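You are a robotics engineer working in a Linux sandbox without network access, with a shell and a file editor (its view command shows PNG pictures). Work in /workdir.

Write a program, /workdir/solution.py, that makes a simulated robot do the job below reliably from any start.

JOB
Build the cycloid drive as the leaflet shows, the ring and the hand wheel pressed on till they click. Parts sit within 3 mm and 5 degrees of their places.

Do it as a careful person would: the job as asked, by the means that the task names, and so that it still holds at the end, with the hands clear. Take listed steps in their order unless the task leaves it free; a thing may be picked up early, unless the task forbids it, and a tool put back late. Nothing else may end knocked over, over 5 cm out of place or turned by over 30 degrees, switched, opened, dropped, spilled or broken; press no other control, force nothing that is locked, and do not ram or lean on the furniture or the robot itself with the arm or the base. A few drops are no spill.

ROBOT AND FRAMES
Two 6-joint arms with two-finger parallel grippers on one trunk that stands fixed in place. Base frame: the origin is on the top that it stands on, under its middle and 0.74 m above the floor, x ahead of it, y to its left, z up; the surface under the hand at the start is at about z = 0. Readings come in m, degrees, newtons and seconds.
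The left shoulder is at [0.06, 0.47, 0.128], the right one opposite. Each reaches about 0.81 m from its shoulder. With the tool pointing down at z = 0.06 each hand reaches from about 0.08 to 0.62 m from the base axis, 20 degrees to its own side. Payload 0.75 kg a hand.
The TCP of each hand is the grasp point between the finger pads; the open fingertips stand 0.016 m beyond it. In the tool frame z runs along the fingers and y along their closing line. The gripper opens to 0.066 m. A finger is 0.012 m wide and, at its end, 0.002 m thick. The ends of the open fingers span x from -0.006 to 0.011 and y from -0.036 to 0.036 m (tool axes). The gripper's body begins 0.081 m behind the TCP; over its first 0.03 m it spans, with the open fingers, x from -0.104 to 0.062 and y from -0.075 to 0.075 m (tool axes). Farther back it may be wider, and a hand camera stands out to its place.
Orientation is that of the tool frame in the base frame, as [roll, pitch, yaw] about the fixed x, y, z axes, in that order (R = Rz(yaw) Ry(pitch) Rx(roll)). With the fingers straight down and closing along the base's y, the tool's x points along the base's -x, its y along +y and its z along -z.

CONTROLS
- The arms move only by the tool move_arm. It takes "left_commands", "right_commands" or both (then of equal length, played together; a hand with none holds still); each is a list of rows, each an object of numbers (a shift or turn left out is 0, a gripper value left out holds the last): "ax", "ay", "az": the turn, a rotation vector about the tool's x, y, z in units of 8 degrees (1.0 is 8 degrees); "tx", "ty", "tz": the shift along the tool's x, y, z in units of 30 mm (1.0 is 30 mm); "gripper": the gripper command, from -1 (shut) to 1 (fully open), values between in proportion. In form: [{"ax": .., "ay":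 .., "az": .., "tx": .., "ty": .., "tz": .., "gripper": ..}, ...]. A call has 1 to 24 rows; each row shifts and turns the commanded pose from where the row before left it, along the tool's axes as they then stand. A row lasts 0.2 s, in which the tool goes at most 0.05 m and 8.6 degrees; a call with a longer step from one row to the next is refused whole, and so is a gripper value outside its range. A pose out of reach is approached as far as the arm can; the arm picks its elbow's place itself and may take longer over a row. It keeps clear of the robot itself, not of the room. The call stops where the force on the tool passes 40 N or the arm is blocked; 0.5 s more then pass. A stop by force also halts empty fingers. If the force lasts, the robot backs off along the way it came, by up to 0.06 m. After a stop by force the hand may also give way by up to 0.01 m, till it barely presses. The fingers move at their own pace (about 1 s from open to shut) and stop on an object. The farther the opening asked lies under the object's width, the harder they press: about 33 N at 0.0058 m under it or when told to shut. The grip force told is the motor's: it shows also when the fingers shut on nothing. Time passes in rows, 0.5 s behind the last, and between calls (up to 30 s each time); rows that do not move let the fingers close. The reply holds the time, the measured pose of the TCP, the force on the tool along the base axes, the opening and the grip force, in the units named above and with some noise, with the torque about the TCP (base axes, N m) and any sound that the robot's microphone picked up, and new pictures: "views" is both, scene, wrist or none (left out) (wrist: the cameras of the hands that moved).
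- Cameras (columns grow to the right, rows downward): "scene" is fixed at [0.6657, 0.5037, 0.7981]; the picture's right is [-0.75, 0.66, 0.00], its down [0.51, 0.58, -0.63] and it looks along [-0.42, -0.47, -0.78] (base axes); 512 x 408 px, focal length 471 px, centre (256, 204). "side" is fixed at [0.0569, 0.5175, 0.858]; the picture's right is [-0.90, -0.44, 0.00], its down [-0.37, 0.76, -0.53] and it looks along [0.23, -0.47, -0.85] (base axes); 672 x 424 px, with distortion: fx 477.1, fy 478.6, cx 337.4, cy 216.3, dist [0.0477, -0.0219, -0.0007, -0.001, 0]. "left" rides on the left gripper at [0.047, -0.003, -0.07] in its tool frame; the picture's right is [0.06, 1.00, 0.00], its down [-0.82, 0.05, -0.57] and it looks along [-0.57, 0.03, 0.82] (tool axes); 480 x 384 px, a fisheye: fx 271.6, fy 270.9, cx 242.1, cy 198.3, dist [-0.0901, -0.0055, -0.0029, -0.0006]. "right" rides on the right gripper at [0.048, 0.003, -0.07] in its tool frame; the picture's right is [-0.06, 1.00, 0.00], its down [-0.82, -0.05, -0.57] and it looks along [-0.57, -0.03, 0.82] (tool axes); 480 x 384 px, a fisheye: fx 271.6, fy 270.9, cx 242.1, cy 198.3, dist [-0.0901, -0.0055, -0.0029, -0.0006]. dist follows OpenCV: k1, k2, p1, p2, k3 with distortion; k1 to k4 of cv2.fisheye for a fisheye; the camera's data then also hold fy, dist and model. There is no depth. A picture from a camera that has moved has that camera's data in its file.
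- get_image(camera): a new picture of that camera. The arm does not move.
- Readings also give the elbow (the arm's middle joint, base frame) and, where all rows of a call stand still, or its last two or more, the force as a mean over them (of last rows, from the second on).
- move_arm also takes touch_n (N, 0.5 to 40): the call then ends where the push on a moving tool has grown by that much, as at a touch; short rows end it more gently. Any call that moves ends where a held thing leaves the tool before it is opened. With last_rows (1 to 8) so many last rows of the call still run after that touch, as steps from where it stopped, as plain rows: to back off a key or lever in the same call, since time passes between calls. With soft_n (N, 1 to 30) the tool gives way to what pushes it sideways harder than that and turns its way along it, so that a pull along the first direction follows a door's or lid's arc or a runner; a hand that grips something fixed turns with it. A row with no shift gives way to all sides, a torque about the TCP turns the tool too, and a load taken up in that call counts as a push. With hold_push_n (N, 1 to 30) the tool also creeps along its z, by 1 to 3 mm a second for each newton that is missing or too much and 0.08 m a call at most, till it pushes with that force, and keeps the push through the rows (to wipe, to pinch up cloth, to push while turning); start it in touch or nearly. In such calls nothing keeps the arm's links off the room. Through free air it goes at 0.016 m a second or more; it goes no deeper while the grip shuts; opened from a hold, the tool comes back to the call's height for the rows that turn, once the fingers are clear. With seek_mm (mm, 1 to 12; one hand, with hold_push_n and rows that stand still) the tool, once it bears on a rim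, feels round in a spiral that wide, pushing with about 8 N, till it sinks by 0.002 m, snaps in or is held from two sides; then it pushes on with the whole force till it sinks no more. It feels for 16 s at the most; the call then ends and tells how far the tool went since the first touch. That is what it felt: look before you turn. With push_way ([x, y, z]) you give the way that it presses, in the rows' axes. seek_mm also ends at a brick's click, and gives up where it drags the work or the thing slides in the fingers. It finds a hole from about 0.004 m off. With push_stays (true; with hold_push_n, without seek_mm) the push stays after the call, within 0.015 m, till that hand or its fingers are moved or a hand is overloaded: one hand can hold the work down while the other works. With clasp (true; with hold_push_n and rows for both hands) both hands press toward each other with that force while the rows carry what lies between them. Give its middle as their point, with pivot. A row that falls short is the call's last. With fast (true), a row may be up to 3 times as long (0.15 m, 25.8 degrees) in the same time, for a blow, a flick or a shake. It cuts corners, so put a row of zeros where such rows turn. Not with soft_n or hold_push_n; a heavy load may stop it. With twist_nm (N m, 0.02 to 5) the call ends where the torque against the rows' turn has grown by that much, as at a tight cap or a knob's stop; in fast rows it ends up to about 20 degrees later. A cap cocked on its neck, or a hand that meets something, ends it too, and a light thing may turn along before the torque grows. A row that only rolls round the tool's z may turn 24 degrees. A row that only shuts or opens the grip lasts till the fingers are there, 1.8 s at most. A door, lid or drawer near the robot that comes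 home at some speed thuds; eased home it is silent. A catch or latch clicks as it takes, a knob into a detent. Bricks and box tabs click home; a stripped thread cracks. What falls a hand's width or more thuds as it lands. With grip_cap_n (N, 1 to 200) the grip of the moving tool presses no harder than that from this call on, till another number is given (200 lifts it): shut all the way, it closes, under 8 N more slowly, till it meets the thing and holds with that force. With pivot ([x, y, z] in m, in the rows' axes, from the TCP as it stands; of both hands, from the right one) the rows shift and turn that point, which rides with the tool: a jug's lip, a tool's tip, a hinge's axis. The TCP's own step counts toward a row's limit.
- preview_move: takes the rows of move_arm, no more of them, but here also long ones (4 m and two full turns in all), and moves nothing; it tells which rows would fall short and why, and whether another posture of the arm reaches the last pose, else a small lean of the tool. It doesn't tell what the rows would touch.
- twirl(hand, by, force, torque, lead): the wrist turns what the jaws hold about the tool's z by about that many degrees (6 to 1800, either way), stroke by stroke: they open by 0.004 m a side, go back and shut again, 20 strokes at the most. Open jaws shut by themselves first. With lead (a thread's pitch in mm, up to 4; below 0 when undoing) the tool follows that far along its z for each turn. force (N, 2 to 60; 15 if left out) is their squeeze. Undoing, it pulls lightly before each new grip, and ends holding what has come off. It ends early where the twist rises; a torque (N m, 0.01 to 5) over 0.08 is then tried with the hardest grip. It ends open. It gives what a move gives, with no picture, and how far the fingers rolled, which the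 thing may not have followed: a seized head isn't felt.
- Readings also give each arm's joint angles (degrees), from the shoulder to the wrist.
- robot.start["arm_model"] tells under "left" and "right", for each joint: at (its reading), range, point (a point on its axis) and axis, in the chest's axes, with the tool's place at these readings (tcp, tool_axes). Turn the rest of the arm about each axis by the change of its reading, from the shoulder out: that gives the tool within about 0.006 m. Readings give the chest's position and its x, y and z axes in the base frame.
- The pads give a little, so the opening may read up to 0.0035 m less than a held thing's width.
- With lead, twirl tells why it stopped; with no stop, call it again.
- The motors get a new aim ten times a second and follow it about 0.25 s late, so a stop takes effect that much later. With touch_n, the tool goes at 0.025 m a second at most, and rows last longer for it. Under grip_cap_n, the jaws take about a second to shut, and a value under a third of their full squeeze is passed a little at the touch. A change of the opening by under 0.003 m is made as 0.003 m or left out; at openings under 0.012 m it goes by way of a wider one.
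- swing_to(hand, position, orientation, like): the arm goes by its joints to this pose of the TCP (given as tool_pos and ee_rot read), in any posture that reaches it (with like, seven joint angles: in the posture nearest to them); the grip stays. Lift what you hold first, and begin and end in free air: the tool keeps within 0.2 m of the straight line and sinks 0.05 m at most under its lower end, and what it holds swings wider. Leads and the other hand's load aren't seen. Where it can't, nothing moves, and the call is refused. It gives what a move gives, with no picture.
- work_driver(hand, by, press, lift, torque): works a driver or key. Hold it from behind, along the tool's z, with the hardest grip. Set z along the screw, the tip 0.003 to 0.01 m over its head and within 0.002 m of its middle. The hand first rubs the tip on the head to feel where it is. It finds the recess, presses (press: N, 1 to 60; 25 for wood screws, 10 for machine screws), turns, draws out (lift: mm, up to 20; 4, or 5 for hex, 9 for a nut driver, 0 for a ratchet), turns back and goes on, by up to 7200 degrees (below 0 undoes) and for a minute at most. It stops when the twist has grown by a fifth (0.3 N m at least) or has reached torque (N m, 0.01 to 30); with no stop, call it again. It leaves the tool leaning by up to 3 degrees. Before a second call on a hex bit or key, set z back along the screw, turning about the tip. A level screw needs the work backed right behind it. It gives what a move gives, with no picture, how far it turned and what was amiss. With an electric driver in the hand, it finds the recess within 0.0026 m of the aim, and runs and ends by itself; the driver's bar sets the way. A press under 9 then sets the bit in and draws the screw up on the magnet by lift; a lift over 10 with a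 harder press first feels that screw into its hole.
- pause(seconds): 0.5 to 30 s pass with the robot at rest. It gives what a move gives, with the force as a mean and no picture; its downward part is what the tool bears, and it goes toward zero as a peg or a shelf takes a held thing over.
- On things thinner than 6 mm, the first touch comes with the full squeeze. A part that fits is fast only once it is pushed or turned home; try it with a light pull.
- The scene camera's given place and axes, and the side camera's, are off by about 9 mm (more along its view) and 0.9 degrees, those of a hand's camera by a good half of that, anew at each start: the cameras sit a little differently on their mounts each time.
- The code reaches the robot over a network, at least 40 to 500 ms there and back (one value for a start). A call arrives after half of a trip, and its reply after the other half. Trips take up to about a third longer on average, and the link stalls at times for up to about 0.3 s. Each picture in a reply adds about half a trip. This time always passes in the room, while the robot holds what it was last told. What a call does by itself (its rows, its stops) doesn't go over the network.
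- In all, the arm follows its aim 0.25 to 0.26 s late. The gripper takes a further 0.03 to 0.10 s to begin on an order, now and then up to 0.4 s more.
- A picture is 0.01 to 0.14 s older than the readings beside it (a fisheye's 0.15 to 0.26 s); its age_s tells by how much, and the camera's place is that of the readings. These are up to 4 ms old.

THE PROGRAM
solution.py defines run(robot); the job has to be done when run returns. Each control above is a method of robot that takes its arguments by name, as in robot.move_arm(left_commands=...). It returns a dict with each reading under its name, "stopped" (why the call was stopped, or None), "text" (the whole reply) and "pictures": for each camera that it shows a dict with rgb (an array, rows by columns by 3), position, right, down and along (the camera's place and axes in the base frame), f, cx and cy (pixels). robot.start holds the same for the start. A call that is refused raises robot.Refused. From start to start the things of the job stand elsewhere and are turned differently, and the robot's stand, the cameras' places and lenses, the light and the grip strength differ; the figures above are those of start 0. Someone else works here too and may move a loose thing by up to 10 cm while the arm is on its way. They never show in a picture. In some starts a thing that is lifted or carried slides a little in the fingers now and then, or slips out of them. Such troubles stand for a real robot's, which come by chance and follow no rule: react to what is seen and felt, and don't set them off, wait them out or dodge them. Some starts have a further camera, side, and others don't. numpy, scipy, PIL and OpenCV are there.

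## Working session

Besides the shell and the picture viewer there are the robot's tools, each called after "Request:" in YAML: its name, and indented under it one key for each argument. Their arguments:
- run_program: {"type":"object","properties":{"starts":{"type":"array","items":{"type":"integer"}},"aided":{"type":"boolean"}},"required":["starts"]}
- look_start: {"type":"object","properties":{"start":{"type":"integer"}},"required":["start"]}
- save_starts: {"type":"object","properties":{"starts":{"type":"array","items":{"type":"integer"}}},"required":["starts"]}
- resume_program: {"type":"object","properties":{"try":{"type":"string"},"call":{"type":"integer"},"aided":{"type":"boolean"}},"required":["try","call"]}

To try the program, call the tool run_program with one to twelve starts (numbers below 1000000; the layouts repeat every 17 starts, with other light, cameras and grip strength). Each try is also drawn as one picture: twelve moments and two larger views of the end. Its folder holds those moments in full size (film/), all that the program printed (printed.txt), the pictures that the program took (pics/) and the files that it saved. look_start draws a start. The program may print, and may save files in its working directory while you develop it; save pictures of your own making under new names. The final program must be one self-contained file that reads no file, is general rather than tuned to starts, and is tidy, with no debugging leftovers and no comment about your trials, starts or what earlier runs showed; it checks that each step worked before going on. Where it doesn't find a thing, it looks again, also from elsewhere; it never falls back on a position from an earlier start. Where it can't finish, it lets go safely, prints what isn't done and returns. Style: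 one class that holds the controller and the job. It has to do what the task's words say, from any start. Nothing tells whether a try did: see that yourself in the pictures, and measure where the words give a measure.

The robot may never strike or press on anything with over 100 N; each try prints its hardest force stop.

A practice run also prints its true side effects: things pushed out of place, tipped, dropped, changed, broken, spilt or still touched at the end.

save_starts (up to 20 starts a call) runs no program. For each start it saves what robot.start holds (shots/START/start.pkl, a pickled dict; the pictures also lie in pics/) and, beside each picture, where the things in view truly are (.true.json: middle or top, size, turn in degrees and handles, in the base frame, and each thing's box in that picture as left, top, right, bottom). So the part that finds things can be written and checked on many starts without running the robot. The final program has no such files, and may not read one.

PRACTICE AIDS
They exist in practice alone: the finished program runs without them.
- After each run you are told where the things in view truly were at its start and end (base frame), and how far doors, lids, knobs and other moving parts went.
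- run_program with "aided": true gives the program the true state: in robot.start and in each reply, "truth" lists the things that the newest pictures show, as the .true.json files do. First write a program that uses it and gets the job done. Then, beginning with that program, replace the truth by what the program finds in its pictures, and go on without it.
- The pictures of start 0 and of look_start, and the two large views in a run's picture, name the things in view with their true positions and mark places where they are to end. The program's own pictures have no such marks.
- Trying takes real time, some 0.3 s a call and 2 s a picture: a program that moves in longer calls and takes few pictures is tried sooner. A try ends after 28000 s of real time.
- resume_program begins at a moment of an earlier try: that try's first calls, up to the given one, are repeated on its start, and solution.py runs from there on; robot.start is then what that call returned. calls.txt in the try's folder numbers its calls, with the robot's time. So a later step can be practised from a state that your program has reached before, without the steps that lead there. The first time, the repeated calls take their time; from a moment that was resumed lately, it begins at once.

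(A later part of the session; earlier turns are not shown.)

```bash
cd /workdir; cat dev/p1_tools.py
```

```text
"""Builds the cycloid drive with two soft arms, guided by the cameras on the hands.

The joint readings are off by degrees, so each arm is first calibrated from pictures of its
own fingers and of the drive's base. Every part is then found by its colour, measured by its
edges on the table and again in the hand, lowered into place and looked at once more.
Lengths are in metres and angles in radians; only the shapes are drawn in millimetres.
"""
from itertools import product
from types import SimpleNamespace as Record

import cv2
import numpy as np
from scipy.spatial import ConvexHull
from scipy.spatial.transform import Rotation

MM = 1e-3
DEG = np.pi / 180
TURN = 2 * np.pi
HANDS = ('left', 'right')


# ---------------------------------------------------------------- poses

def pose(shift=(0, 0, 0), turn=(0, 0, 0)):
    T = np.eye(4)
    T[:3, :3] = cv2.Rodrigues(np.array(turn, float))[0]
    T[:3, 3] = shift
    return T


def flat(x=0., y=0., yaw=0., z=0.):
    return pose((x, y, z), (0, 0, yaw))


def raised(T, height):
    return pose((0, 0, height)) @ T


def inv(T):
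    back = np.eye(4)
    back[:3, :3] = T[:3, :3].T
    back[:3, 3] = -T[:3, :3].T @ T[:3, 3]
    return back


def twist(x):
    return pose(x[:3], x[3:6])


def untwist(T):
    return np.r_[T[:3, 3], Rotation.from_matrix(T[:3, :3]).as_rotvec()]


def carry(T, points):
    return np.asarray(points) @ T[:3, :3].T + T[:3, 3]


def yaw_of(T):
    return np.arctan2(T[1, 0], T[0, 0])


def tilt_of(T):
    return np.arccos(min(T[2, 2], 1.))


def wrap(angle, period=TURN):
    return (angle + period / 2) % period - period / 2


def turned_like(T, other, period):
    """Of the poses in which a thing looks as it does at T, the one turned most like the other."""
    turn = yaw_of(other) - yaw_of(T)
    return T @ flat(yaw=turn - wrap(turn, period) if period else turn)


def apart(A, B):
    return np.linalg.norm(A[:2, 3] - B[:2, 3])


def spread(level, height, tilt, yaw):
    """Covariance of a pose from its standard deviations in millimetres and degrees."""
    return np.diag(np.square([level * MM, level * MM, height * MM, tilt * DEG, tilt * DEG, yaw * DEG]))


# ---------------------------------------------------------------- arms

SHOULDER = {'left': np.array([0.06, 0.47, 0.128]), 'right': np.array([0.06, -0.47, 0.128])}
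UPPER_ARM, FOREARM, HAND = np.array([0.05955, 0, 0.3]), 0.3, 0.19975
JOINT_LOW = np.array([-150, -70, 30, -80, 12, -166]) * DEG
JOINT_HIGH = np.array([150, 66, 170, 80, 120, 166]) * DEG
REACH = 0.592                       # longest distance from shoulder to wrist that is used
DEAD_BAND = np.array([0.2, 1.0, 0.4, 0.13, 0.2, 0.2]) * DEG
STIFFNESS = np.array([43, 265, 227, 10.4, 37, 10.4])   # of the motors, in N m per radian
LAG = np.array([0.13, 0.08, 0.08, 0.17, 0.18, 0.17]) - 0.08     # seconds by which joints trail the quickest
DOWN = pose(turn=(0, np.pi, 0))
FULL_GAP = 0.066
TIP = np.array([0.0043, 0, 0.016])  # middle of the fingertips in the tool frame


def about_z(a):
    c, s = np.cos(a), np.sin(a)
    return np.array([[c, -s, 0], [s, c, 0], [0, 0, 1]])


def about_y(a):
    c, s = np.cos(a), np.sin(a)
    return np.array([[c, 0, s], [0, 1, 0], [-s, 0, c]])


def chain(hand, q):
    """Pose of the tool, and for each joint its axis and a point on it."""
    waist = about_z(q[0])
    upper = waist @ about_y(q[1])
    fore = upper @ about_y(q[2])
    rolled = fore @ about_z(q[3])
    bent = rolled @ about_y(q[4])
    shoulder = SHOULDER[hand]
    elbow = shoulder + upper @ UPPER_ARM
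    wrist = elbow + fore[:, 2] * FOREARM
    T = np.eye(4)
    T[:3, :3] = bent @ about_z(q[5])
    T[:3, 3] = wrist + bent[:, 2] * HAND
    axes = np.array([waist[:, 2], waist[:, 1], waist[:, 1], fore[:, 2], rolled[:, 1], bent[:, 2]])
    return T, axes, np.array([shoulder, shoulder, elbow, wrist, wrist, wrist])


def wrist_of(hand, T):
    return T[:3, 3] - T[:3, 2] * HAND - SHOULDER[hand]


def joints_for(hand, T):
    wrist, upper = wrist_of(hand, T), np.linalg.norm(UPPER_ARM)
    crook = np.arctan2(UPPER_ARM[0], UPPER_ARM[2])
    bend = np.arccos(np.clip((wrist @ wrist - upper ** 2 - FOREARM ** 2) / (2 * upper * FOREARM), -1, 1))
    waist = np.arctan2(wrist[1], wrist[0])
    lean = (np.arctan2(np.hypot(wrist[0], wrist[1]), wrist[2]) - crook
            - np.arctan2(FOREARM * np.sin(bend), upper + FOREARM * np.cos(bend)))
    M = (about_z(waist) @ about_y(lean + bend + crook)).T @ T[:3, :3]
    return np.array([waist, lean, bend + crook, np.arctan2(M[1, 2], M[0, 2]),
                     np.arccos(np.clip(M[2, 2], -1, 1)), np.arctan2(M[2, 1], -M[2, 0])])


def joint_effects(hand, q, point):
    """Shift of a point and turn of the tool per unit of each joint, as a 6 x 6 matrix."""
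    _, axes, pivots = chain(hand, q)
    return np.vstack([np.cross(axes, point - pivots).T, axes.T])


def misreading(hand, q):
    """Maps an arm's 12 error terms (6 offsets, 6 for sag under its weight) to joint errors."""
    T, axes, pivots = chain(hand, q)
    levers = ((1, pivots[3] - pivots[1]), (2, pivots[3] - pivots[2]), (3, 0.1 * T[:3, 2]),
              (4, 0.1 * T[:3, 2]), (3, 0.1 * T[:3, 0]), (4, 0.1 * T[:3, 0]))
    sag = np.zeros((6, 6))
    for i, (joint, lever) in enumerate(levers):
        sag[joint, i] = axes[joint, 1] * lever[0] - axes[joint, 0] * lever[1]
    return np.hstack([np.eye(6), sag])


def friction(hand, q):
    """For each joint, the middle and half width of the range of command offsets that leave it at rest."""
    out = np.hypot(*(chain(hand, q)[2][3] - SHOULDER[hand])[:2])
    return np.c_[np.array([0, -2.85, -1.1, 0, 0, 0]) * out * DEG, DEAD_BAND + np.eye(6)[1] * 2 * (out - 0.35) * DEG]


def read_pose(reply, hand):
    turn = Rotation.from_euler('xyz', reply[hand + '_ee_rot'], degrees=True)
    return pose(reply[hand + '_tool_pos'], turn.as_rotvec())


def row_between(A, B):
    step = untwist(inv(A) @ B) / np.repeat([30 * MM, 8 * DEG], 3)
    return dict(zip(('tx', 'ty', 'tz', 'ax', 'ay', 'az'), map(float, step)))


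# ---------------------------------------------------------------- cameras

def view_of(picture):
    T = pose(picture['position'])
    T[:3, :3] = Rotation.from_matrix(np.array([picture['right'], picture['down'], picture['along']]).T).as_matrix()
    return Record(rgb=picture['rgb'].astype(np.float32), T=T, hand=None, colours=None,
                  f=np.array([picture['f'], picture.get('fy', picture['f'])]),
                  c=np.array([picture['cx'], picture['cy']]),
                  dist=np.array(picture.get('dist', np.zeros(5))), fisheye=picture.get('model') == 'fisheye')


def project(view, P):
    """Pixels of points given in the camera's frame."""
    k = view.dist
    if view.fisheye:
        r = np.maximum(np.hypot(P[..., 0], P[..., 1]), 1e-9)
        angle = np.minimum(np.arctan2(r, P[..., 2]), 1.3)
        s = angle * angle
        xy = P[..., :2] * (angle * (1 + s * (k[0] + s * (k[1] + s * (k[2] + s * k[3])))) / r)[..., None]
    else:
        xy = P[..., :2] / np.maximum(P[..., 2:], 1e-3)
        x, y = xy[..., 0], xy[..., 1]
        s = np.minimum(x * x + y * y, 1.)
        gain = 1 + s * (k[0] + s * (k[1] + s * k[4]))
        xy = np.stack([x * gain + 2 * k[2] * x * y + k[3] * (s + 2 * x * x),
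                       y * gain + k[2] * (s + 2 * y * y) + 2 * k[3] * x * y], -1)
    return xy * view.f + view.c


def in_picture(view, uv):
    inside = (uv > 3).all(-1) & (uv < np.array(view.rgb.shape[1::-1]) - 4).all(-1)
    return inside & (np.linalg.norm(uv - view.c, axis=-1) < 0.9 * view.f[0]) if view.fisheye else inside


def sample(image, uv, how=cv2.INTER_LINEAR):
    uv = np.asarray(uv, np.float32)
    return cv2.remap(image, uv[..., 0], uv[..., 1], how, borderMode=cv2.BORDER_REPLICATE)


def behind(planes, points, eye):
    """Which points a convex solid, given by its planes, hides from the eye."""
    at_point = points @ planes[:, :3].T + planes[:, 3]
    change = planes[:, :3] @ eye + planes[:, 3] - at_point
    crossing = -at_point / np.where(abs(change) < 1e-12, 1e-12, change)
    enters = np.where(change < 0, crossing, 0).max(-1).clip(0)
    leaves = np.where(change >= 0, crossing, 1).min(-1).clip(None, 1)
    return enters < leaves


# ---------------------------------------------------------------- shapes

# Weights of red, green and blue that make a thing brighter than what lies round it.
LIGHT, DARK, WHITE = (.33, .34, .33), (-.33, -.34, -.33), (.5, -.2, .6)
RED, YELLOW, BLUE, GREEN = (.7, -.5, -.2), (.5, .2, -.7), (-.6, -.1, .7), (-.45, .9, -.45)


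def circle(radius, x=0., y=0.):
    angles = np.linspace(0, TURN, int(np.clip(radius * 4, 16, 120)), endpoint=False)
    return np.c_[x + radius * np.cos(angles), y + radius * np.sin(angles)]


def round_of(count, radius, start=0.):
    return [(radius * np.cos(a), radius * np.sin(a)) for a in start + np.arange(count) * TURN / count]


def polygon(corners, step=3.):
    corners = np.array(corners, float)
    return np.vstack([np.linspace(a, b, max(1, int(np.linalg.norm(b - a) / step)), endpoint=False)
                      for a, b in zip(corners, np.roll(corners, -1, 0))])


def cycloid(pins, radius, roller, throw):
    t = np.linspace(0, TURN, 150, endpoint=False)
    lean = np.arctan2(np.sin((1 - pins) * t), radius / (throw * pins) - np.cos((1 - pins) * t))
    rim = radius * np.exp(1j * t) - roller * np.exp(1j * (t + lean)) - throw * np.exp(1j * pins * t)
    return np.c_[rim.real, rim.imag]


def knob(lobes, radius, depth):
    t = np.linspace(0, TURN, 12 * lobes, endpoint=False)
    return (radius - depth * np.cos(lobes * t))[:, None] * np.c_[np.cos(t), np.sin(t)]


def spoke(angle, length, root, tip):
    """An arm that tapers from the half width root, 12 mm out, to a round end of radius tip."""
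    side = np.linspace(12 - 1j * root, length - 1j * tip, 10, endpoint=False)
    rim = np.r_[side, length + tip * np.exp(1j * np.linspace(-np.pi / 2, np.pi / 2, 11)), side[::-1].conj()]
    rim = rim * np.exp(1j * angle)
    return np.c_[rim.real, rim.imag]


def prism(loops, foot, top, hue=None, edges='tcbv'):
    """An upright solid from an outline and its holes. Of its edges those named are looked for:
    t the top's far rim, c its near rim as a crease, s the same by hue, b the foot's near rim, v the sides."""
    loops = [loops[0]] + [loop[::-1] for loop in loops[1:]]
    corner = loops[0].min(0) - 1
    plan = np.zeros(np.ceil((loops[0].max(0) + 1 - corner) * 5).astype(int)[::-1] + 1, np.uint8)
    cv2.fillPoly(plan, [np.round((loop - corner) * 80).astype(np.int32) for loop in loops], 1, shift=4)
    along = np.vstack([np.roll(loop, -1, 0) - np.roll(loop, 1, 0) for loop in loops])
    along /= np.linalg.norm(along, axis=1)[:, None]
    zero = np.zeros(len(along))
    return Record(points=np.c_[np.vstack(loops) * MM, zero], along=np.c_[along, zero],
                  out=np.c_[along[:, 1], -along[:, 0], zero], rim=len(loops[0]), foot=foot * MM, top=top * MM,
                  plan=plan, corner=corner * MM, hue=hue, edges=edges if hue else '')


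def covers(solid, xy):
    ij = np.round((xy - solid.corner) * 5000).astype(int)
    rows, columns = solid.plan.shape
    return solid.plan[ij[..., 1].clip(0, rows - 1), ij[..., 0].clip(0, columns - 1)] > 0


def hidden(shape, points, eye):
    """Which points the shape hides from an eye above it."""
    hit = np.zeros(len(points), bool)
    way = (eye - points)[:, :2] / np.maximum(eye[2] - points[:, 2:], 1e-3)
    for solid in shape:
        low = np.maximum(points[:, 2:] + 0.3 * MM, solid.foot)
        rise = low + np.linspace(0, 1, 12) * (solid.top - low) - points[:, 2:]
        hit |= covers(solid, points[:, None, :2] + rise[..., None] * way[:, None]).any(1) & (low[:, 0] < solid.top)
    return hit


def edges_of(shape, eye):
    """The shape's edges as the eye sees them: rows of point, direction, outward way and hue."""
    rows, up = [], np.array([0, 0, 1.])
    for solid in shape:
        facing = ((eye - solid.points) * solid.out).sum(1)
        for edge, chosen, z, hue in (('t', facing <= 0, solid.top, solid.hue), ('c', facing > 0, solid.top, LIGHT),
                                     ('s', facing > 0, solid.top, solid.hue), ('b', facing > 0, solid.foot, solid.hue)):
            if edge in solid.edges:
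                rows.append(np.c_[solid.points + z * up, solid.along, solid.out, np.tile(hue, (len(facing), 1))][chosen])
        if 'v' in solid.edges:
            here, then = facing[:solid.rim], np.roll(facing[:solid.rim], -1)
            for i in np.nonzero(here * then < 0)[0]:
                share = here[i] / (here[i] - then[i])
                point = (1 - share) * solid.points[i] + share * solid.points[(i + 1) % solid.rim]
                rows += [np.r_[point + z * up, up, solid.out[i], solid.hue][None]
                         for z in np.arange(solid.foot + 1.5 * MM, solid.top - MM, 1.5 * MM)]
    rows = np.vstack(rows)
    return rows[~hidden(shape, rows[:, :3] + 0.4 * MM * rows[:, 6:9], eye)]


def finger_edges(gap):
    """The outline of both fingers in the tool frame, in rows like those of edges_of."""
    lines = (((-0.12, 0, 16), (-16.7, 4.54, -30), (-1, -1, 0), np.linspace(0.04, 1, 24)),
             ((9.73, 1.74, 16), (16.5, 16.45, -18), (1, 1, 1), np.linspace(0.04, 1, 24)),
             ((9.73, 0, 16), (-0.12, 0, 16), (0, -1, 1), np.linspace(0.15, 0.85, 6)))
    rows = []
    for side, (start, end, out, shares) in product((-1, 1), lines):
        mirror, way = np.array([1, side, 1]), np.subtract(end, start)
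        rows += [np.r_[((start + share * way) * MM + [0, gap / 2 - 0.09 * MM, 0]) * mirror,
                       way / np.linalg.norm(way) * mirror, out * mirror, DARK] for share in shares]
    return np.array(rows)


# One finger as two convex solids, with y counted outward from the face of its tip.
FINGER = [np.array(corners) * MM for corners in (
    [(-0.6, -0.3, 16.4), (10.2, -0.3, 16.4), (-0.6, 2.3, 16.4), (10.2, 2.3, 16.4), (17.5, 3, -18), (17.5, 17.5, -18),
     (-13, 17.5, -18), (-31, 7.5, -66), (-31, 34, -66), (17.5, 7.5, -66), (17.5, 34, -66)],
    [(x, y, z) for x in (-10, 18) for y, z in ((12, -18), (17.5, -18), (60, -52), (60, -81), (12, -81))])]
FINGER_PLANES = [np.unique(ConvexHull(corners).equations.round(7), axis=0) for corners in FINGER]


def behind_fingers(points, eye, gap):
    """Which points, given like the eye in the tool frame, the fingers hide."""
    hit = np.zeros(points.shape[:-1], bool)
    for side, planes in product((-1, 1), FINGER_PLANES):
        mirror, shift = np.array([1, side, 1]), np.array([0, gap / 2, 0])
        hit |= behind(planes, points * mirror - shift, eye * mirror - shift)
    return hit


# ---------------------------------------------------------------- fitting a shape to a picture

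def find_edges(view, edges, T, span):
    """For each edge point: where the picture has it, the direction across it and its contrast."""
    P, along, out, hue = np.hsplit(edges, 4)
    uv = project(view, carry(T, P))
    along = project(view, carry(T, P + 1e-4 * along)) - uv
    along /= np.linalg.norm(along, axis=1)[:, None] + 1e-12
    across = np.c_[along[:, 1], -along[:, 0]]
    across *= np.sign(((project(view, carry(T, P + 1e-4 * out)) - uv) * across).sum(1))[:, None]
    per_pixel = 2 if span < 6 else 1
    offsets = np.arange(-span - 2, span + 2.01, 1 / per_pixel)
    line = uv[:, None] + offsets[:, None] * across[:, None]
    profile = sum(sample(view.rgb, line + k * along[:, None], cv2.INTER_CUBIC) for k in (-1, 0, 1)) / 3
    profile = (profile * hue[:, None]).sum(2)
    slope = (profile[:, :-2 * per_pixel] - profile[:, 2 * per_pixel:]) / 2
    before, middle, after = slope[:, :-2], slope[:, 1:-1], slope[:, 2:]
    offsets = offsets[per_pixel + 1:-per_pixel - 1]
    peaks = np.where((middle >= before) & (middle > after), middle, 0)
    best = np.arange(len(P)), (peaks * np.exp(-0.5 * (offsets / span) ** 2)).argmax(1)
    fraction = 0.5 * (before - after)[best] / np.minimum((before - 2 * middle + after)[best], -1e-6)
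    return uv + across * (offsets[best[1]] + fraction.clip(-1, 1) / per_pixel)[:, None], across, peaks[best]


def fit_pose(view, outline, guess, covariance, spans):
    """Fits a thing's pose in the camera's frame to the edges that outline(pose) gives.

    Besides the pose it returns the share of edges found and what the picture alone says:
    a twist x of that pose costs |root @ x + rest|^2. A seventh unknown takes up blur's bias."""
    prior = np.zeros((7, 7))
    prior[:6, :6], prior[6, 6] = np.linalg.inv(covariance), 1 / 0.25 ** 2
    T, bias = guess, 0.
    for span in spans:
        edges = outline(T)
        if len(edges) < 14:
            return None
        found, across, contrast = find_edges(view, edges, T, span)
        scale = max(0.45, span / 5)
        for _ in range(4):
            P = carry(T, edges[:, :3])
            uv = project(view, P)
            miss = ((uv - found) * across).sum(1) + bias
            pull = np.stack([((project(view, P + 1e-5 * axis) - uv) * across).sum(1) / 1e-5 for axis in T[:3, :3].T], 1)
            J = np.c_[pull, np.cross(edges[:, :3], pull), np.ones(len(P))]
            weight = (contrast > 3) * contrast / (contrast + 6) / (1 + (miss / scale) ** 2) / (1.3 * scale) ** 2
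            H, g = J.T @ (weight[:, None] * J), J.T @ (weight * miss)
            step = -np.linalg.solve(H + prior, g + prior @ np.r_[untwist(inv(guess) @ T), bias])
            T, bias = T @ twist(step), bias + step[6]
    g = g + H @ step
    share = H[:6, 6] / (H[6, 6] + prior[6, 6])
    values, vectors = np.linalg.eigh(H[:6, :6] - np.outer(share, H[6, :6]))
    values = np.sqrt(values.clip(1e-3))
    good = (contrast > 3) & (abs(miss) < 1)
    return Record(T=T, edges=edges, good=good, share=good.mean(), root=values[:, None] * vectors.T,
                  rest=vectors.T @ (g[:6] - share * (g[6] + prior[6, 6] * bias)) / values)


def edge_scores(view, edges, T, shifts, blur):
    """How well the edges suit the picture under each of the shifts, given in the thing's frame."""
    _, across, _ = find_edges(view, edges, T, 1)
    image = cv2.GaussianBlur(view.rgb, (0, 0), blur)
    uv = project(view, carry(T, edges[:, :3] + shifts[:, None]))
    step = sample(image, uv - 1.5 * blur * across) - sample(image, uv + 1.5 * blur * across)
    return np.tanh((step * edges[:, 9:]).sum(2) / 25).mean(1)


def lattice(*axes):
    return np.stack(np.meshgrid(*axes, indexing='ij'), -1).reshape(-1, len(axes))
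```

```bash
cd /workdir; cat dev/p2_parts.py
```

```text
# ---------------------------------------------------------------- the parts

PINS = round_of(7, 45)
PLATE, PIN_TOP, THROW = 10, 36, 3.5


def pin(radius, top, x=0., y=0.):
    return [prism([circle(radius - 0.07, x, y)], top - 1.3, top - 0.3, LIGHT, 'tc'),
            prism([circle(radius, x, y)], PLATE, top - 1.3, DARK, 'b')]


def ramp(value, low, high):
    return ((value - low) / (high - low)).clip(0, 1)


# Colour tests on the logarithms of red/green, blue/green and brightness, relative to the table.
def is_dark(red, blue, light):
    return ramp(-light, 0.2, 0.4) * ramp(red + blue, -0.04, 0.08) * ramp(-abs(red - blue), -0.4, -0.25)


def is_white(red, blue, light):
    return ramp(red + blue, 0.02, 0.16) * ramp(light, -0.2, 0.05) * ramp(-abs(red - blue), -0.3, -0.2)


def is_red(red, blue, light):
    return ramp(red, 0.4, 0.7) * ramp(blue, -0.6, -0.4)


def is_yellow(red, blue, light):
    return ramp(-blue, 0.4, 0.7) * ramp(red, -0.1, 0.1)


def is_green(red, blue, light):
    return ramp(-red, 0.15, 0.35) * ramp(-blue, 0.1, 0.3)


def is_blue(red, blue, light):
    return ramp(blue - red, 0.5, 0.9)


def is_bluish(red, blue, light):
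    return ramp(blue - red, 0.08, 0.35) * ramp(blue, 0.05, 0.2)


def holds(point, turns, start=0.):
    return [(*point, start + i * TURN / turns) for i in range(turns)]


# shape: in the part's own frame, whose origin lies under its axis (held: the shape to look for in
# the hand); period: the turn after which it looks the same (0: any); bands: height of its middle,
# radii where its colour is and where it is not; lies: its foot's height when found; holds: places
# of the fingertips and turns of the hand; width: the gap of the fingers that hold it; play: by how
# much more they open to pass over it; seat: x and z of its place on the base; gates: the heights
# of its foot at which it has to thread onto something, each with its shift in x and its leeway.
KINDS = {kind.name: kind for kind in (
    Record(name='base', period=TURN, radius=88, height=PIN_TOP, lies=0, colour=is_dark, bands=(9, 0, 58, 90, 100),
           shape=[prism([polygon([(-62, -62), (62, -62), (62, 62), (-62, 62)])], 3.3, PLATE, DARK, 'tb')]
           + pin(2.5, 30) + [solid for x, y in PINS for solid in pin(3.5, PIN_TOP, x, y)]),
    Record(name='roller', period=0, radius=8, height=18, lies=0, colour=is_white, bands=(16, 4, 8, 12, 18),
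           shape=[prism([circle(7.88), circle(4.2)], 0, 17.8, WHITE, 'tc')],
           held=[prism([circle(7.88), circle(4.2)], 0.4, 17.8, WHITE, 'tcb')],
           holds=holds((0, 0, 7), 24), width=16, play=12, aim=1.2, seat=(0, PLATE), gates=[(PIN_TOP, 0, 0.45)]),
    Record(name='cam', period=TURN, radius=13, height=42, lies=0, colour=is_red, bands=(18, 0, 6, 26, 32),
           shape=[prism([circle(9.55, THROW)], 0.5, 10, RED, 'tbv'), prism([circle(6)], 10, 41.2, RED, 'tv')],
           holds=holds((0, 0, 27), 24), width=12, play=14, aim=1.2, seat=(0, PLATE), gates=[(30, 0, 0.4)]),
    Record(name='bearing', period=0, radius=16, height=10, lies=0, colour=is_bluish, bands=(10, 11, 15, 19, 25),
           shape=[prism([circle(16), circle(10)], 0, 9.6), prism([circle(14.5), circle(11.5)], 9.6, 10, BLUE, 'ts')],
           holds=holds((0, 0, 4), 24), width=32, play=10, aim=1.2, seat=(THROW, PLATE), gates=[(52, -2.5, 1.2), (20, 0, 0.35)]),
    Record(name='disc', period=TURN / 6, radius=40, height=10, lies=9, colour=is_yellow, bands=(17, 18, 34, 47, 55),
           shape=[prism([cycloid(7, 45, 8.35, THROW), circle(16.2)]
                        + [circle(6.8, *at) for at in round_of(6, 26.5, 30 * DEG)], 0.4, 10, YELLOW, 'tcb')],
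           holds=holds((0, 0, 5.5), 6), width=44, play=6.5, aim=0.45, seat=(THROW, PLATE), gates=[(28, 0, 0.5), (20, 0, 0.35)]),
    Record(name='flange', period=TURN / 3, radius=33, height=27, lies=0, colour=is_blue, bands=(22, 7, 13, 40, 46),
           shape=[prism([circle(12.8), circle(6.5)], 14.6, 26.5, BLUE, 'tc')]
           + [prism([spoke(a * DEG, 26.5, 8.5, 6.5)], 8.5, 14.6, BLUE, 'tb') for a in (30, 150, 270)],
           holds=holds((0, 0, 18), 24), width=26, play=12, aim=1.2, seat=(0, 11.5), gates=[(44, 0, 0.35), (20, 0, 0.5)]),
    Record(name='ring', period=TURN / 7, radius=54, height=6, lies=9, colour=is_green, bands=(14, 38, 52, 60, 67),
           shape=[prism([circle(53.9), circle(36.4)] + [circle(4.15, *at) for at in PINS], 0.3, 6, GREEN, 'tcb')],
           holds=[(x, y, 0.8, np.arctan2(y, x) + side * TURN / 4) for x, y in round_of(7, 45, TURN / 14) for side in (-1, 1)],
           width=17.5, play=10, aim=1, seat=(0, 28), gates=[(PIN_TOP, 0, 0.4)]),
    Record(name='wheel', period=TURN / 8, radius=20, height=18, lies=0, colour=is_dark, bands=(12, 0, 16, 27, 33),
           shape=[prism([knob(8, 18.8, 0.94)], 4, 16.8, DARK, 'tb')],
           holds=holds((0, 0, 8), 8), width=37, play=12, aim=1, seat=(0, 40), gates=[(52, 0, 0.35)]))}
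BASE, ROLLER, CAM, BEARING, DISC, FLANGE, RING, WHEEL = KINDS.values()

# The leaflet's stand, seen from the middle of its front edge: width, depth, height, lean of its face.
LEAFLET = Record(width=0.42, depth=0.193, height=0.265, lean=0.55)
TABLE = np.array([[-0.14, -0.56], [0.62, 0.56]])    # the part of the table within reach
ASIDE = 0.575                                       # farther to the side than this there may be a wall


def behind_leaflet(points):
    """Signed distances of points, given in the leaflet's frame, from the five planes that bound it."""
    return points @ LEAFLET_PLANES[:, :3].T + LEAFLET_PLANES[:, 3]


LEAFLET_PLANES = np.array([np.array([-1, 0, LEAFLET.lean, 0]) / np.hypot(1, LEAFLET.lean), [1, 0, 0, -LEAFLET.depth],
                           [0, 1, 0, -LEAFLET.width / 2], [0, -1, 0, -LEAFLET.width / 2], [0, 0, 1, -LEAFLET.height]])

# Points on the bulk of a hand, and balls (x, y, z, radius) round the post between the arms.
HAND_BULK = np.vstack([lattice([-0.104, -0.05, 0, 0.062], [-0.075, 0, 0.075], [-0.081, -0.12]),
                       lattice([-0.14], [-0.03, 0.03], [-0.11, -0.16]), lattice([-0.04, 0.04], [-0.04, 0.04], [-0.2]),
                       [(0.06, 0, -0.06)]])
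POST = np.array([(0, 0, 0.0, 0.046), (0, 0, 0.025, 0.046), (0, 0, 0.06, 0.04)]
                + [(-0.45 * (z - 0.07), 0, z, 0.028) for z in np.arange(0.09, 0.5, 0.03)])

# Where a hand surveys the table: bearing and distance from its shoulder, and its lean away from it.
STATIONS = ((20, 0.3, 10), (55, 0.42, 10), (78, 0.42, 10), (92, 0.3, -3), (120, 0.21, -20), (70, 0.24, -18), (30, 0.2, -20))

# Level offsets with which a tight fit is tried in turn.
PECKS = [(0, 0)] * 3 + round_of(4, 0.6 * MM) + [(0, 0)] + round_of(6, 1.1 * MM, 0.5) + round_of(6, 1.7 * MM)

LEANS = np.array([0, 7, -7, 14, -14, 21, -21]) * DEG
STEEP_LEANS = np.array([28, -28, 35, -35, 42, -42]) * DEG


def grasp(hold, lean):
    """The tool's pose in a part's frame, leaning about the closing line of the fingers."""
    x, y, z, yaw = hold
    return flat(x * MM, y * MM, yaw, z * MM) @ pose(turn=(0, lean, 0)) @ DOWN @ pose(-TIP)


def finger_points(gap):
    ridge = np.array([(0, 2, 16), (10, 2, 16), (-6, 9, 0), (13, 9, 0), (-13, 17, -18), (17, 17, -18),
                      (0, 35, -32), (0, 55, -48)]) * MM + [0, gap / 2, 0]
    return np.vstack([ridge, ridge * [1, -1, 1]])


# ---------------------------------------------------------------- finding things by colour

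def colours_at(view, points):
    """Colour logarithms where the points (rows by columns) appear, and which of them are in sight."""
    if view.colours is None:
        image = np.log(cv2.GaussianBlur(view.rgb, (0, 0), 0.8) + 10)
        view.colours = np.dstack([image[..., 0] - image[..., 1], image[..., 2] - image[..., 1], image.mean(2)])
        top = lattice(np.arange(-0.05, 0.45, 0.01), np.arange(-0.4, 0.4, 0.01), [0])
        colours, seen = colours_at(view, top[None])
        table = colours[:, seen].T
        if len(table) > 20:
            table = table[table[:, 2] >= np.percentile(table[:, 2], 30)]
            table = table[table[:, :2].sum(1) <= np.percentile(table[:, :2].sum(1), 70)]
            view.colours -= np.median(table, 0)
    P = carry(inv(view.T), points)
    uv = project(view, P)
    seen = in_picture(view, uv) & (P[..., 2] > 0.02)
    if view.hand:
        seen[seen] = ~behind_fingers(carry(view.mount, P[seen]), view.mount[:3, 3], view.gap - 2 * MM)
    return np.moveaxis(sample(view.colours, uv), -1, 0), seen


def spots(view, kind, area, leaflet=None):
    """Places within the area where the view has the kind's colour in its size: rows of score, x, y."""
    level, *radii = np.array(kind.bands) * MM
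    step = max(1.5 * MM, radii[1] / 14)
    xs, ys = (np.arange(low - radii[3], high + radii[3], step) for low, high in area.T)
    points = lattice(xs, ys, [level]).reshape(len(xs), len(ys), 3)
    colours, seen = colours_at(view, points)
    eye = view.T[:3, 3]
    seen &= np.linalg.norm(points[..., :2] - eye[:2], axis=2) < 1.5 * eye[2]
    if leaflet is not None:
        seen[seen] = ~behind(LEAFLET_PLANES, carry(inv(leaflet), points[seen]), carry(inv(leaflet), eye))
    grid = np.arange(-int(radii[3] / step), int(radii[3] / step) + 1) * step
    distance = np.hypot(grid[:, None], grid)
    match, score = (kind.colour(*colours) * seen).astype(np.float32), 0
    for sign, inner, outer, least in ((1, *radii[:2], 0.6), (-1, *radii[2:], 0.35)):
        band = ((distance >= inner) & (distance <= outer)).astype(np.float32)
        sums = [cv2.filter2D(image, -1, band / band.sum(), borderType=cv2.BORDER_CONSTANT)
                for image in (match, seen.astype(np.float32))]
        score = score + np.where(sums[1] > least, sign * sums[0] / sums[1].clip(least), -1)
    score = score.astype(np.float32)
    peaks = (score >= cv2.dilate(score, np.ones((len(grid) // 2 | 1,) * 2))) & (score > 0.35)
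    found = []
    for row in sorted(np.c_[score[peaks], points[peaks][:, :2]], key=lambda row: -row[0]):
        if all(np.linalg.norm(row[1:] - other[1:]) > radii[2] for other in found):
            found.append(row)
    return found


def find_leaflet(views):
    """The pose of the leaflet's stand: where paper stands behind bare table in all the views."""
    half = LEAFLET.width / 2
    face = lattice([0], np.linspace(-half + 0.008, half - 0.008, 15), [0.008, 0.03, 0.07])
    face[:, 0] = LEAFLET.lean * face[:, 2]
    bare = np.vstack([lattice([-0.008, -0.03], np.linspace(-half, half, 15), [0]),
                      lattice([0, 0.02], [-half - 0.05, -half - 0.012, half + 0.012, half + 0.05], [0])])
    best = np.array([0.45, 0, 0])
    for span in ((0.15, 0.2, 0.3), (0.024, 0.04, 0.08), (0.006, 0.01, 0.02)):
        tries = best + lattice(*(np.linspace(-s, s, n) for s, n in zip(span, (15, 11, 7))))
        points = np.stack([carry(flat(*at), np.vstack([face, bare])) for at in tries])
        score = 0
        for view in views:
            (red, blue, light), seen = colours_at(view, points)
            paper = np.tanh((red + blue - 0.08) / 0.04) * (abs(red + blue) < 0.3) * (light > -0.45) * seen
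            score = score + paper[:, :len(face)].sum(1) - paper[:, len(face):].sum(1)
        best = tries[score.argmax()]
    return flat(*best)


def outline_in(view, shape, others=()):
    """Gives the shape's edges that the view shows at a pose; others, which may hide them, are
    (shape, pose, attached), with the pose in the shape's frame if attached, else in the camera's."""
    def outline(T):
        edges = edges_of(shape, inv(T)[:3, 3])
        P = carry(T, edges[:, :3] + 0.6 * MM * edges[:, 6:9])
        keep = in_picture(view, project(view, P))
        if view.hand:
            keep &= ~behind_fingers(carry(view.mount, P), view.mount[:3, 3], view.gap)
        for other, where, attached in others:
            back = inv(T @ where if attached else where)
            keep &= ~hidden(other, carry(back, P), back[:3, 3])
        return edges[keep]
    return outline


def search(view, outline, guess, reach, turns):
    """The level shifts within reach and the turns of the guess whose edges suit the picture, best first."""
    shifts = lattice(*[np.linspace(-reach, reach, 13)] * 2, [0])
    blur = max(1, reach / 9 * view.f[0] / np.linalg.norm(guess[:3, 3]))
    found = []
    for turn in turns:
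        T = guess @ flat(yaw=turn)
        edges = outline(T)
        if len(edges) >= 14:
            scores = edge_scores(view, edges, T, shifts, blur)
            found.append((scores.max(), T @ pose(shifts[scores.argmax()])))
    return [T for _, T in sorted(found, key=lambda entry: -entry[0])]


# ---------------------------------------------------------------- calibration

ARM_TERMS = 18      # 6 joint offsets, 6 terms of sag, 6 for the camera's mount
ARM_DOUBT = np.r_[np.array([1.5, 1.5, 1.5, 3, 3, 3]) * DEG, [0.04] * 6, [5 * MM] * 3, [0.45 * DEG] * 3]
UNMODELLED = spread(0.4, 0.5, 0.2, 0.12)


def sighting(fit, doubt):
    """Weights and offset of a fit's residual, allowing for a further doubt about the pose."""
    soften = np.linalg.inv(np.linalg.cholesky(np.eye(6) + fit.root @ doubt @ fit.root.T))
    return Record(T=fit.T, root=soften @ fit.root, rest=soften @ fit.rest, settled=False)
```

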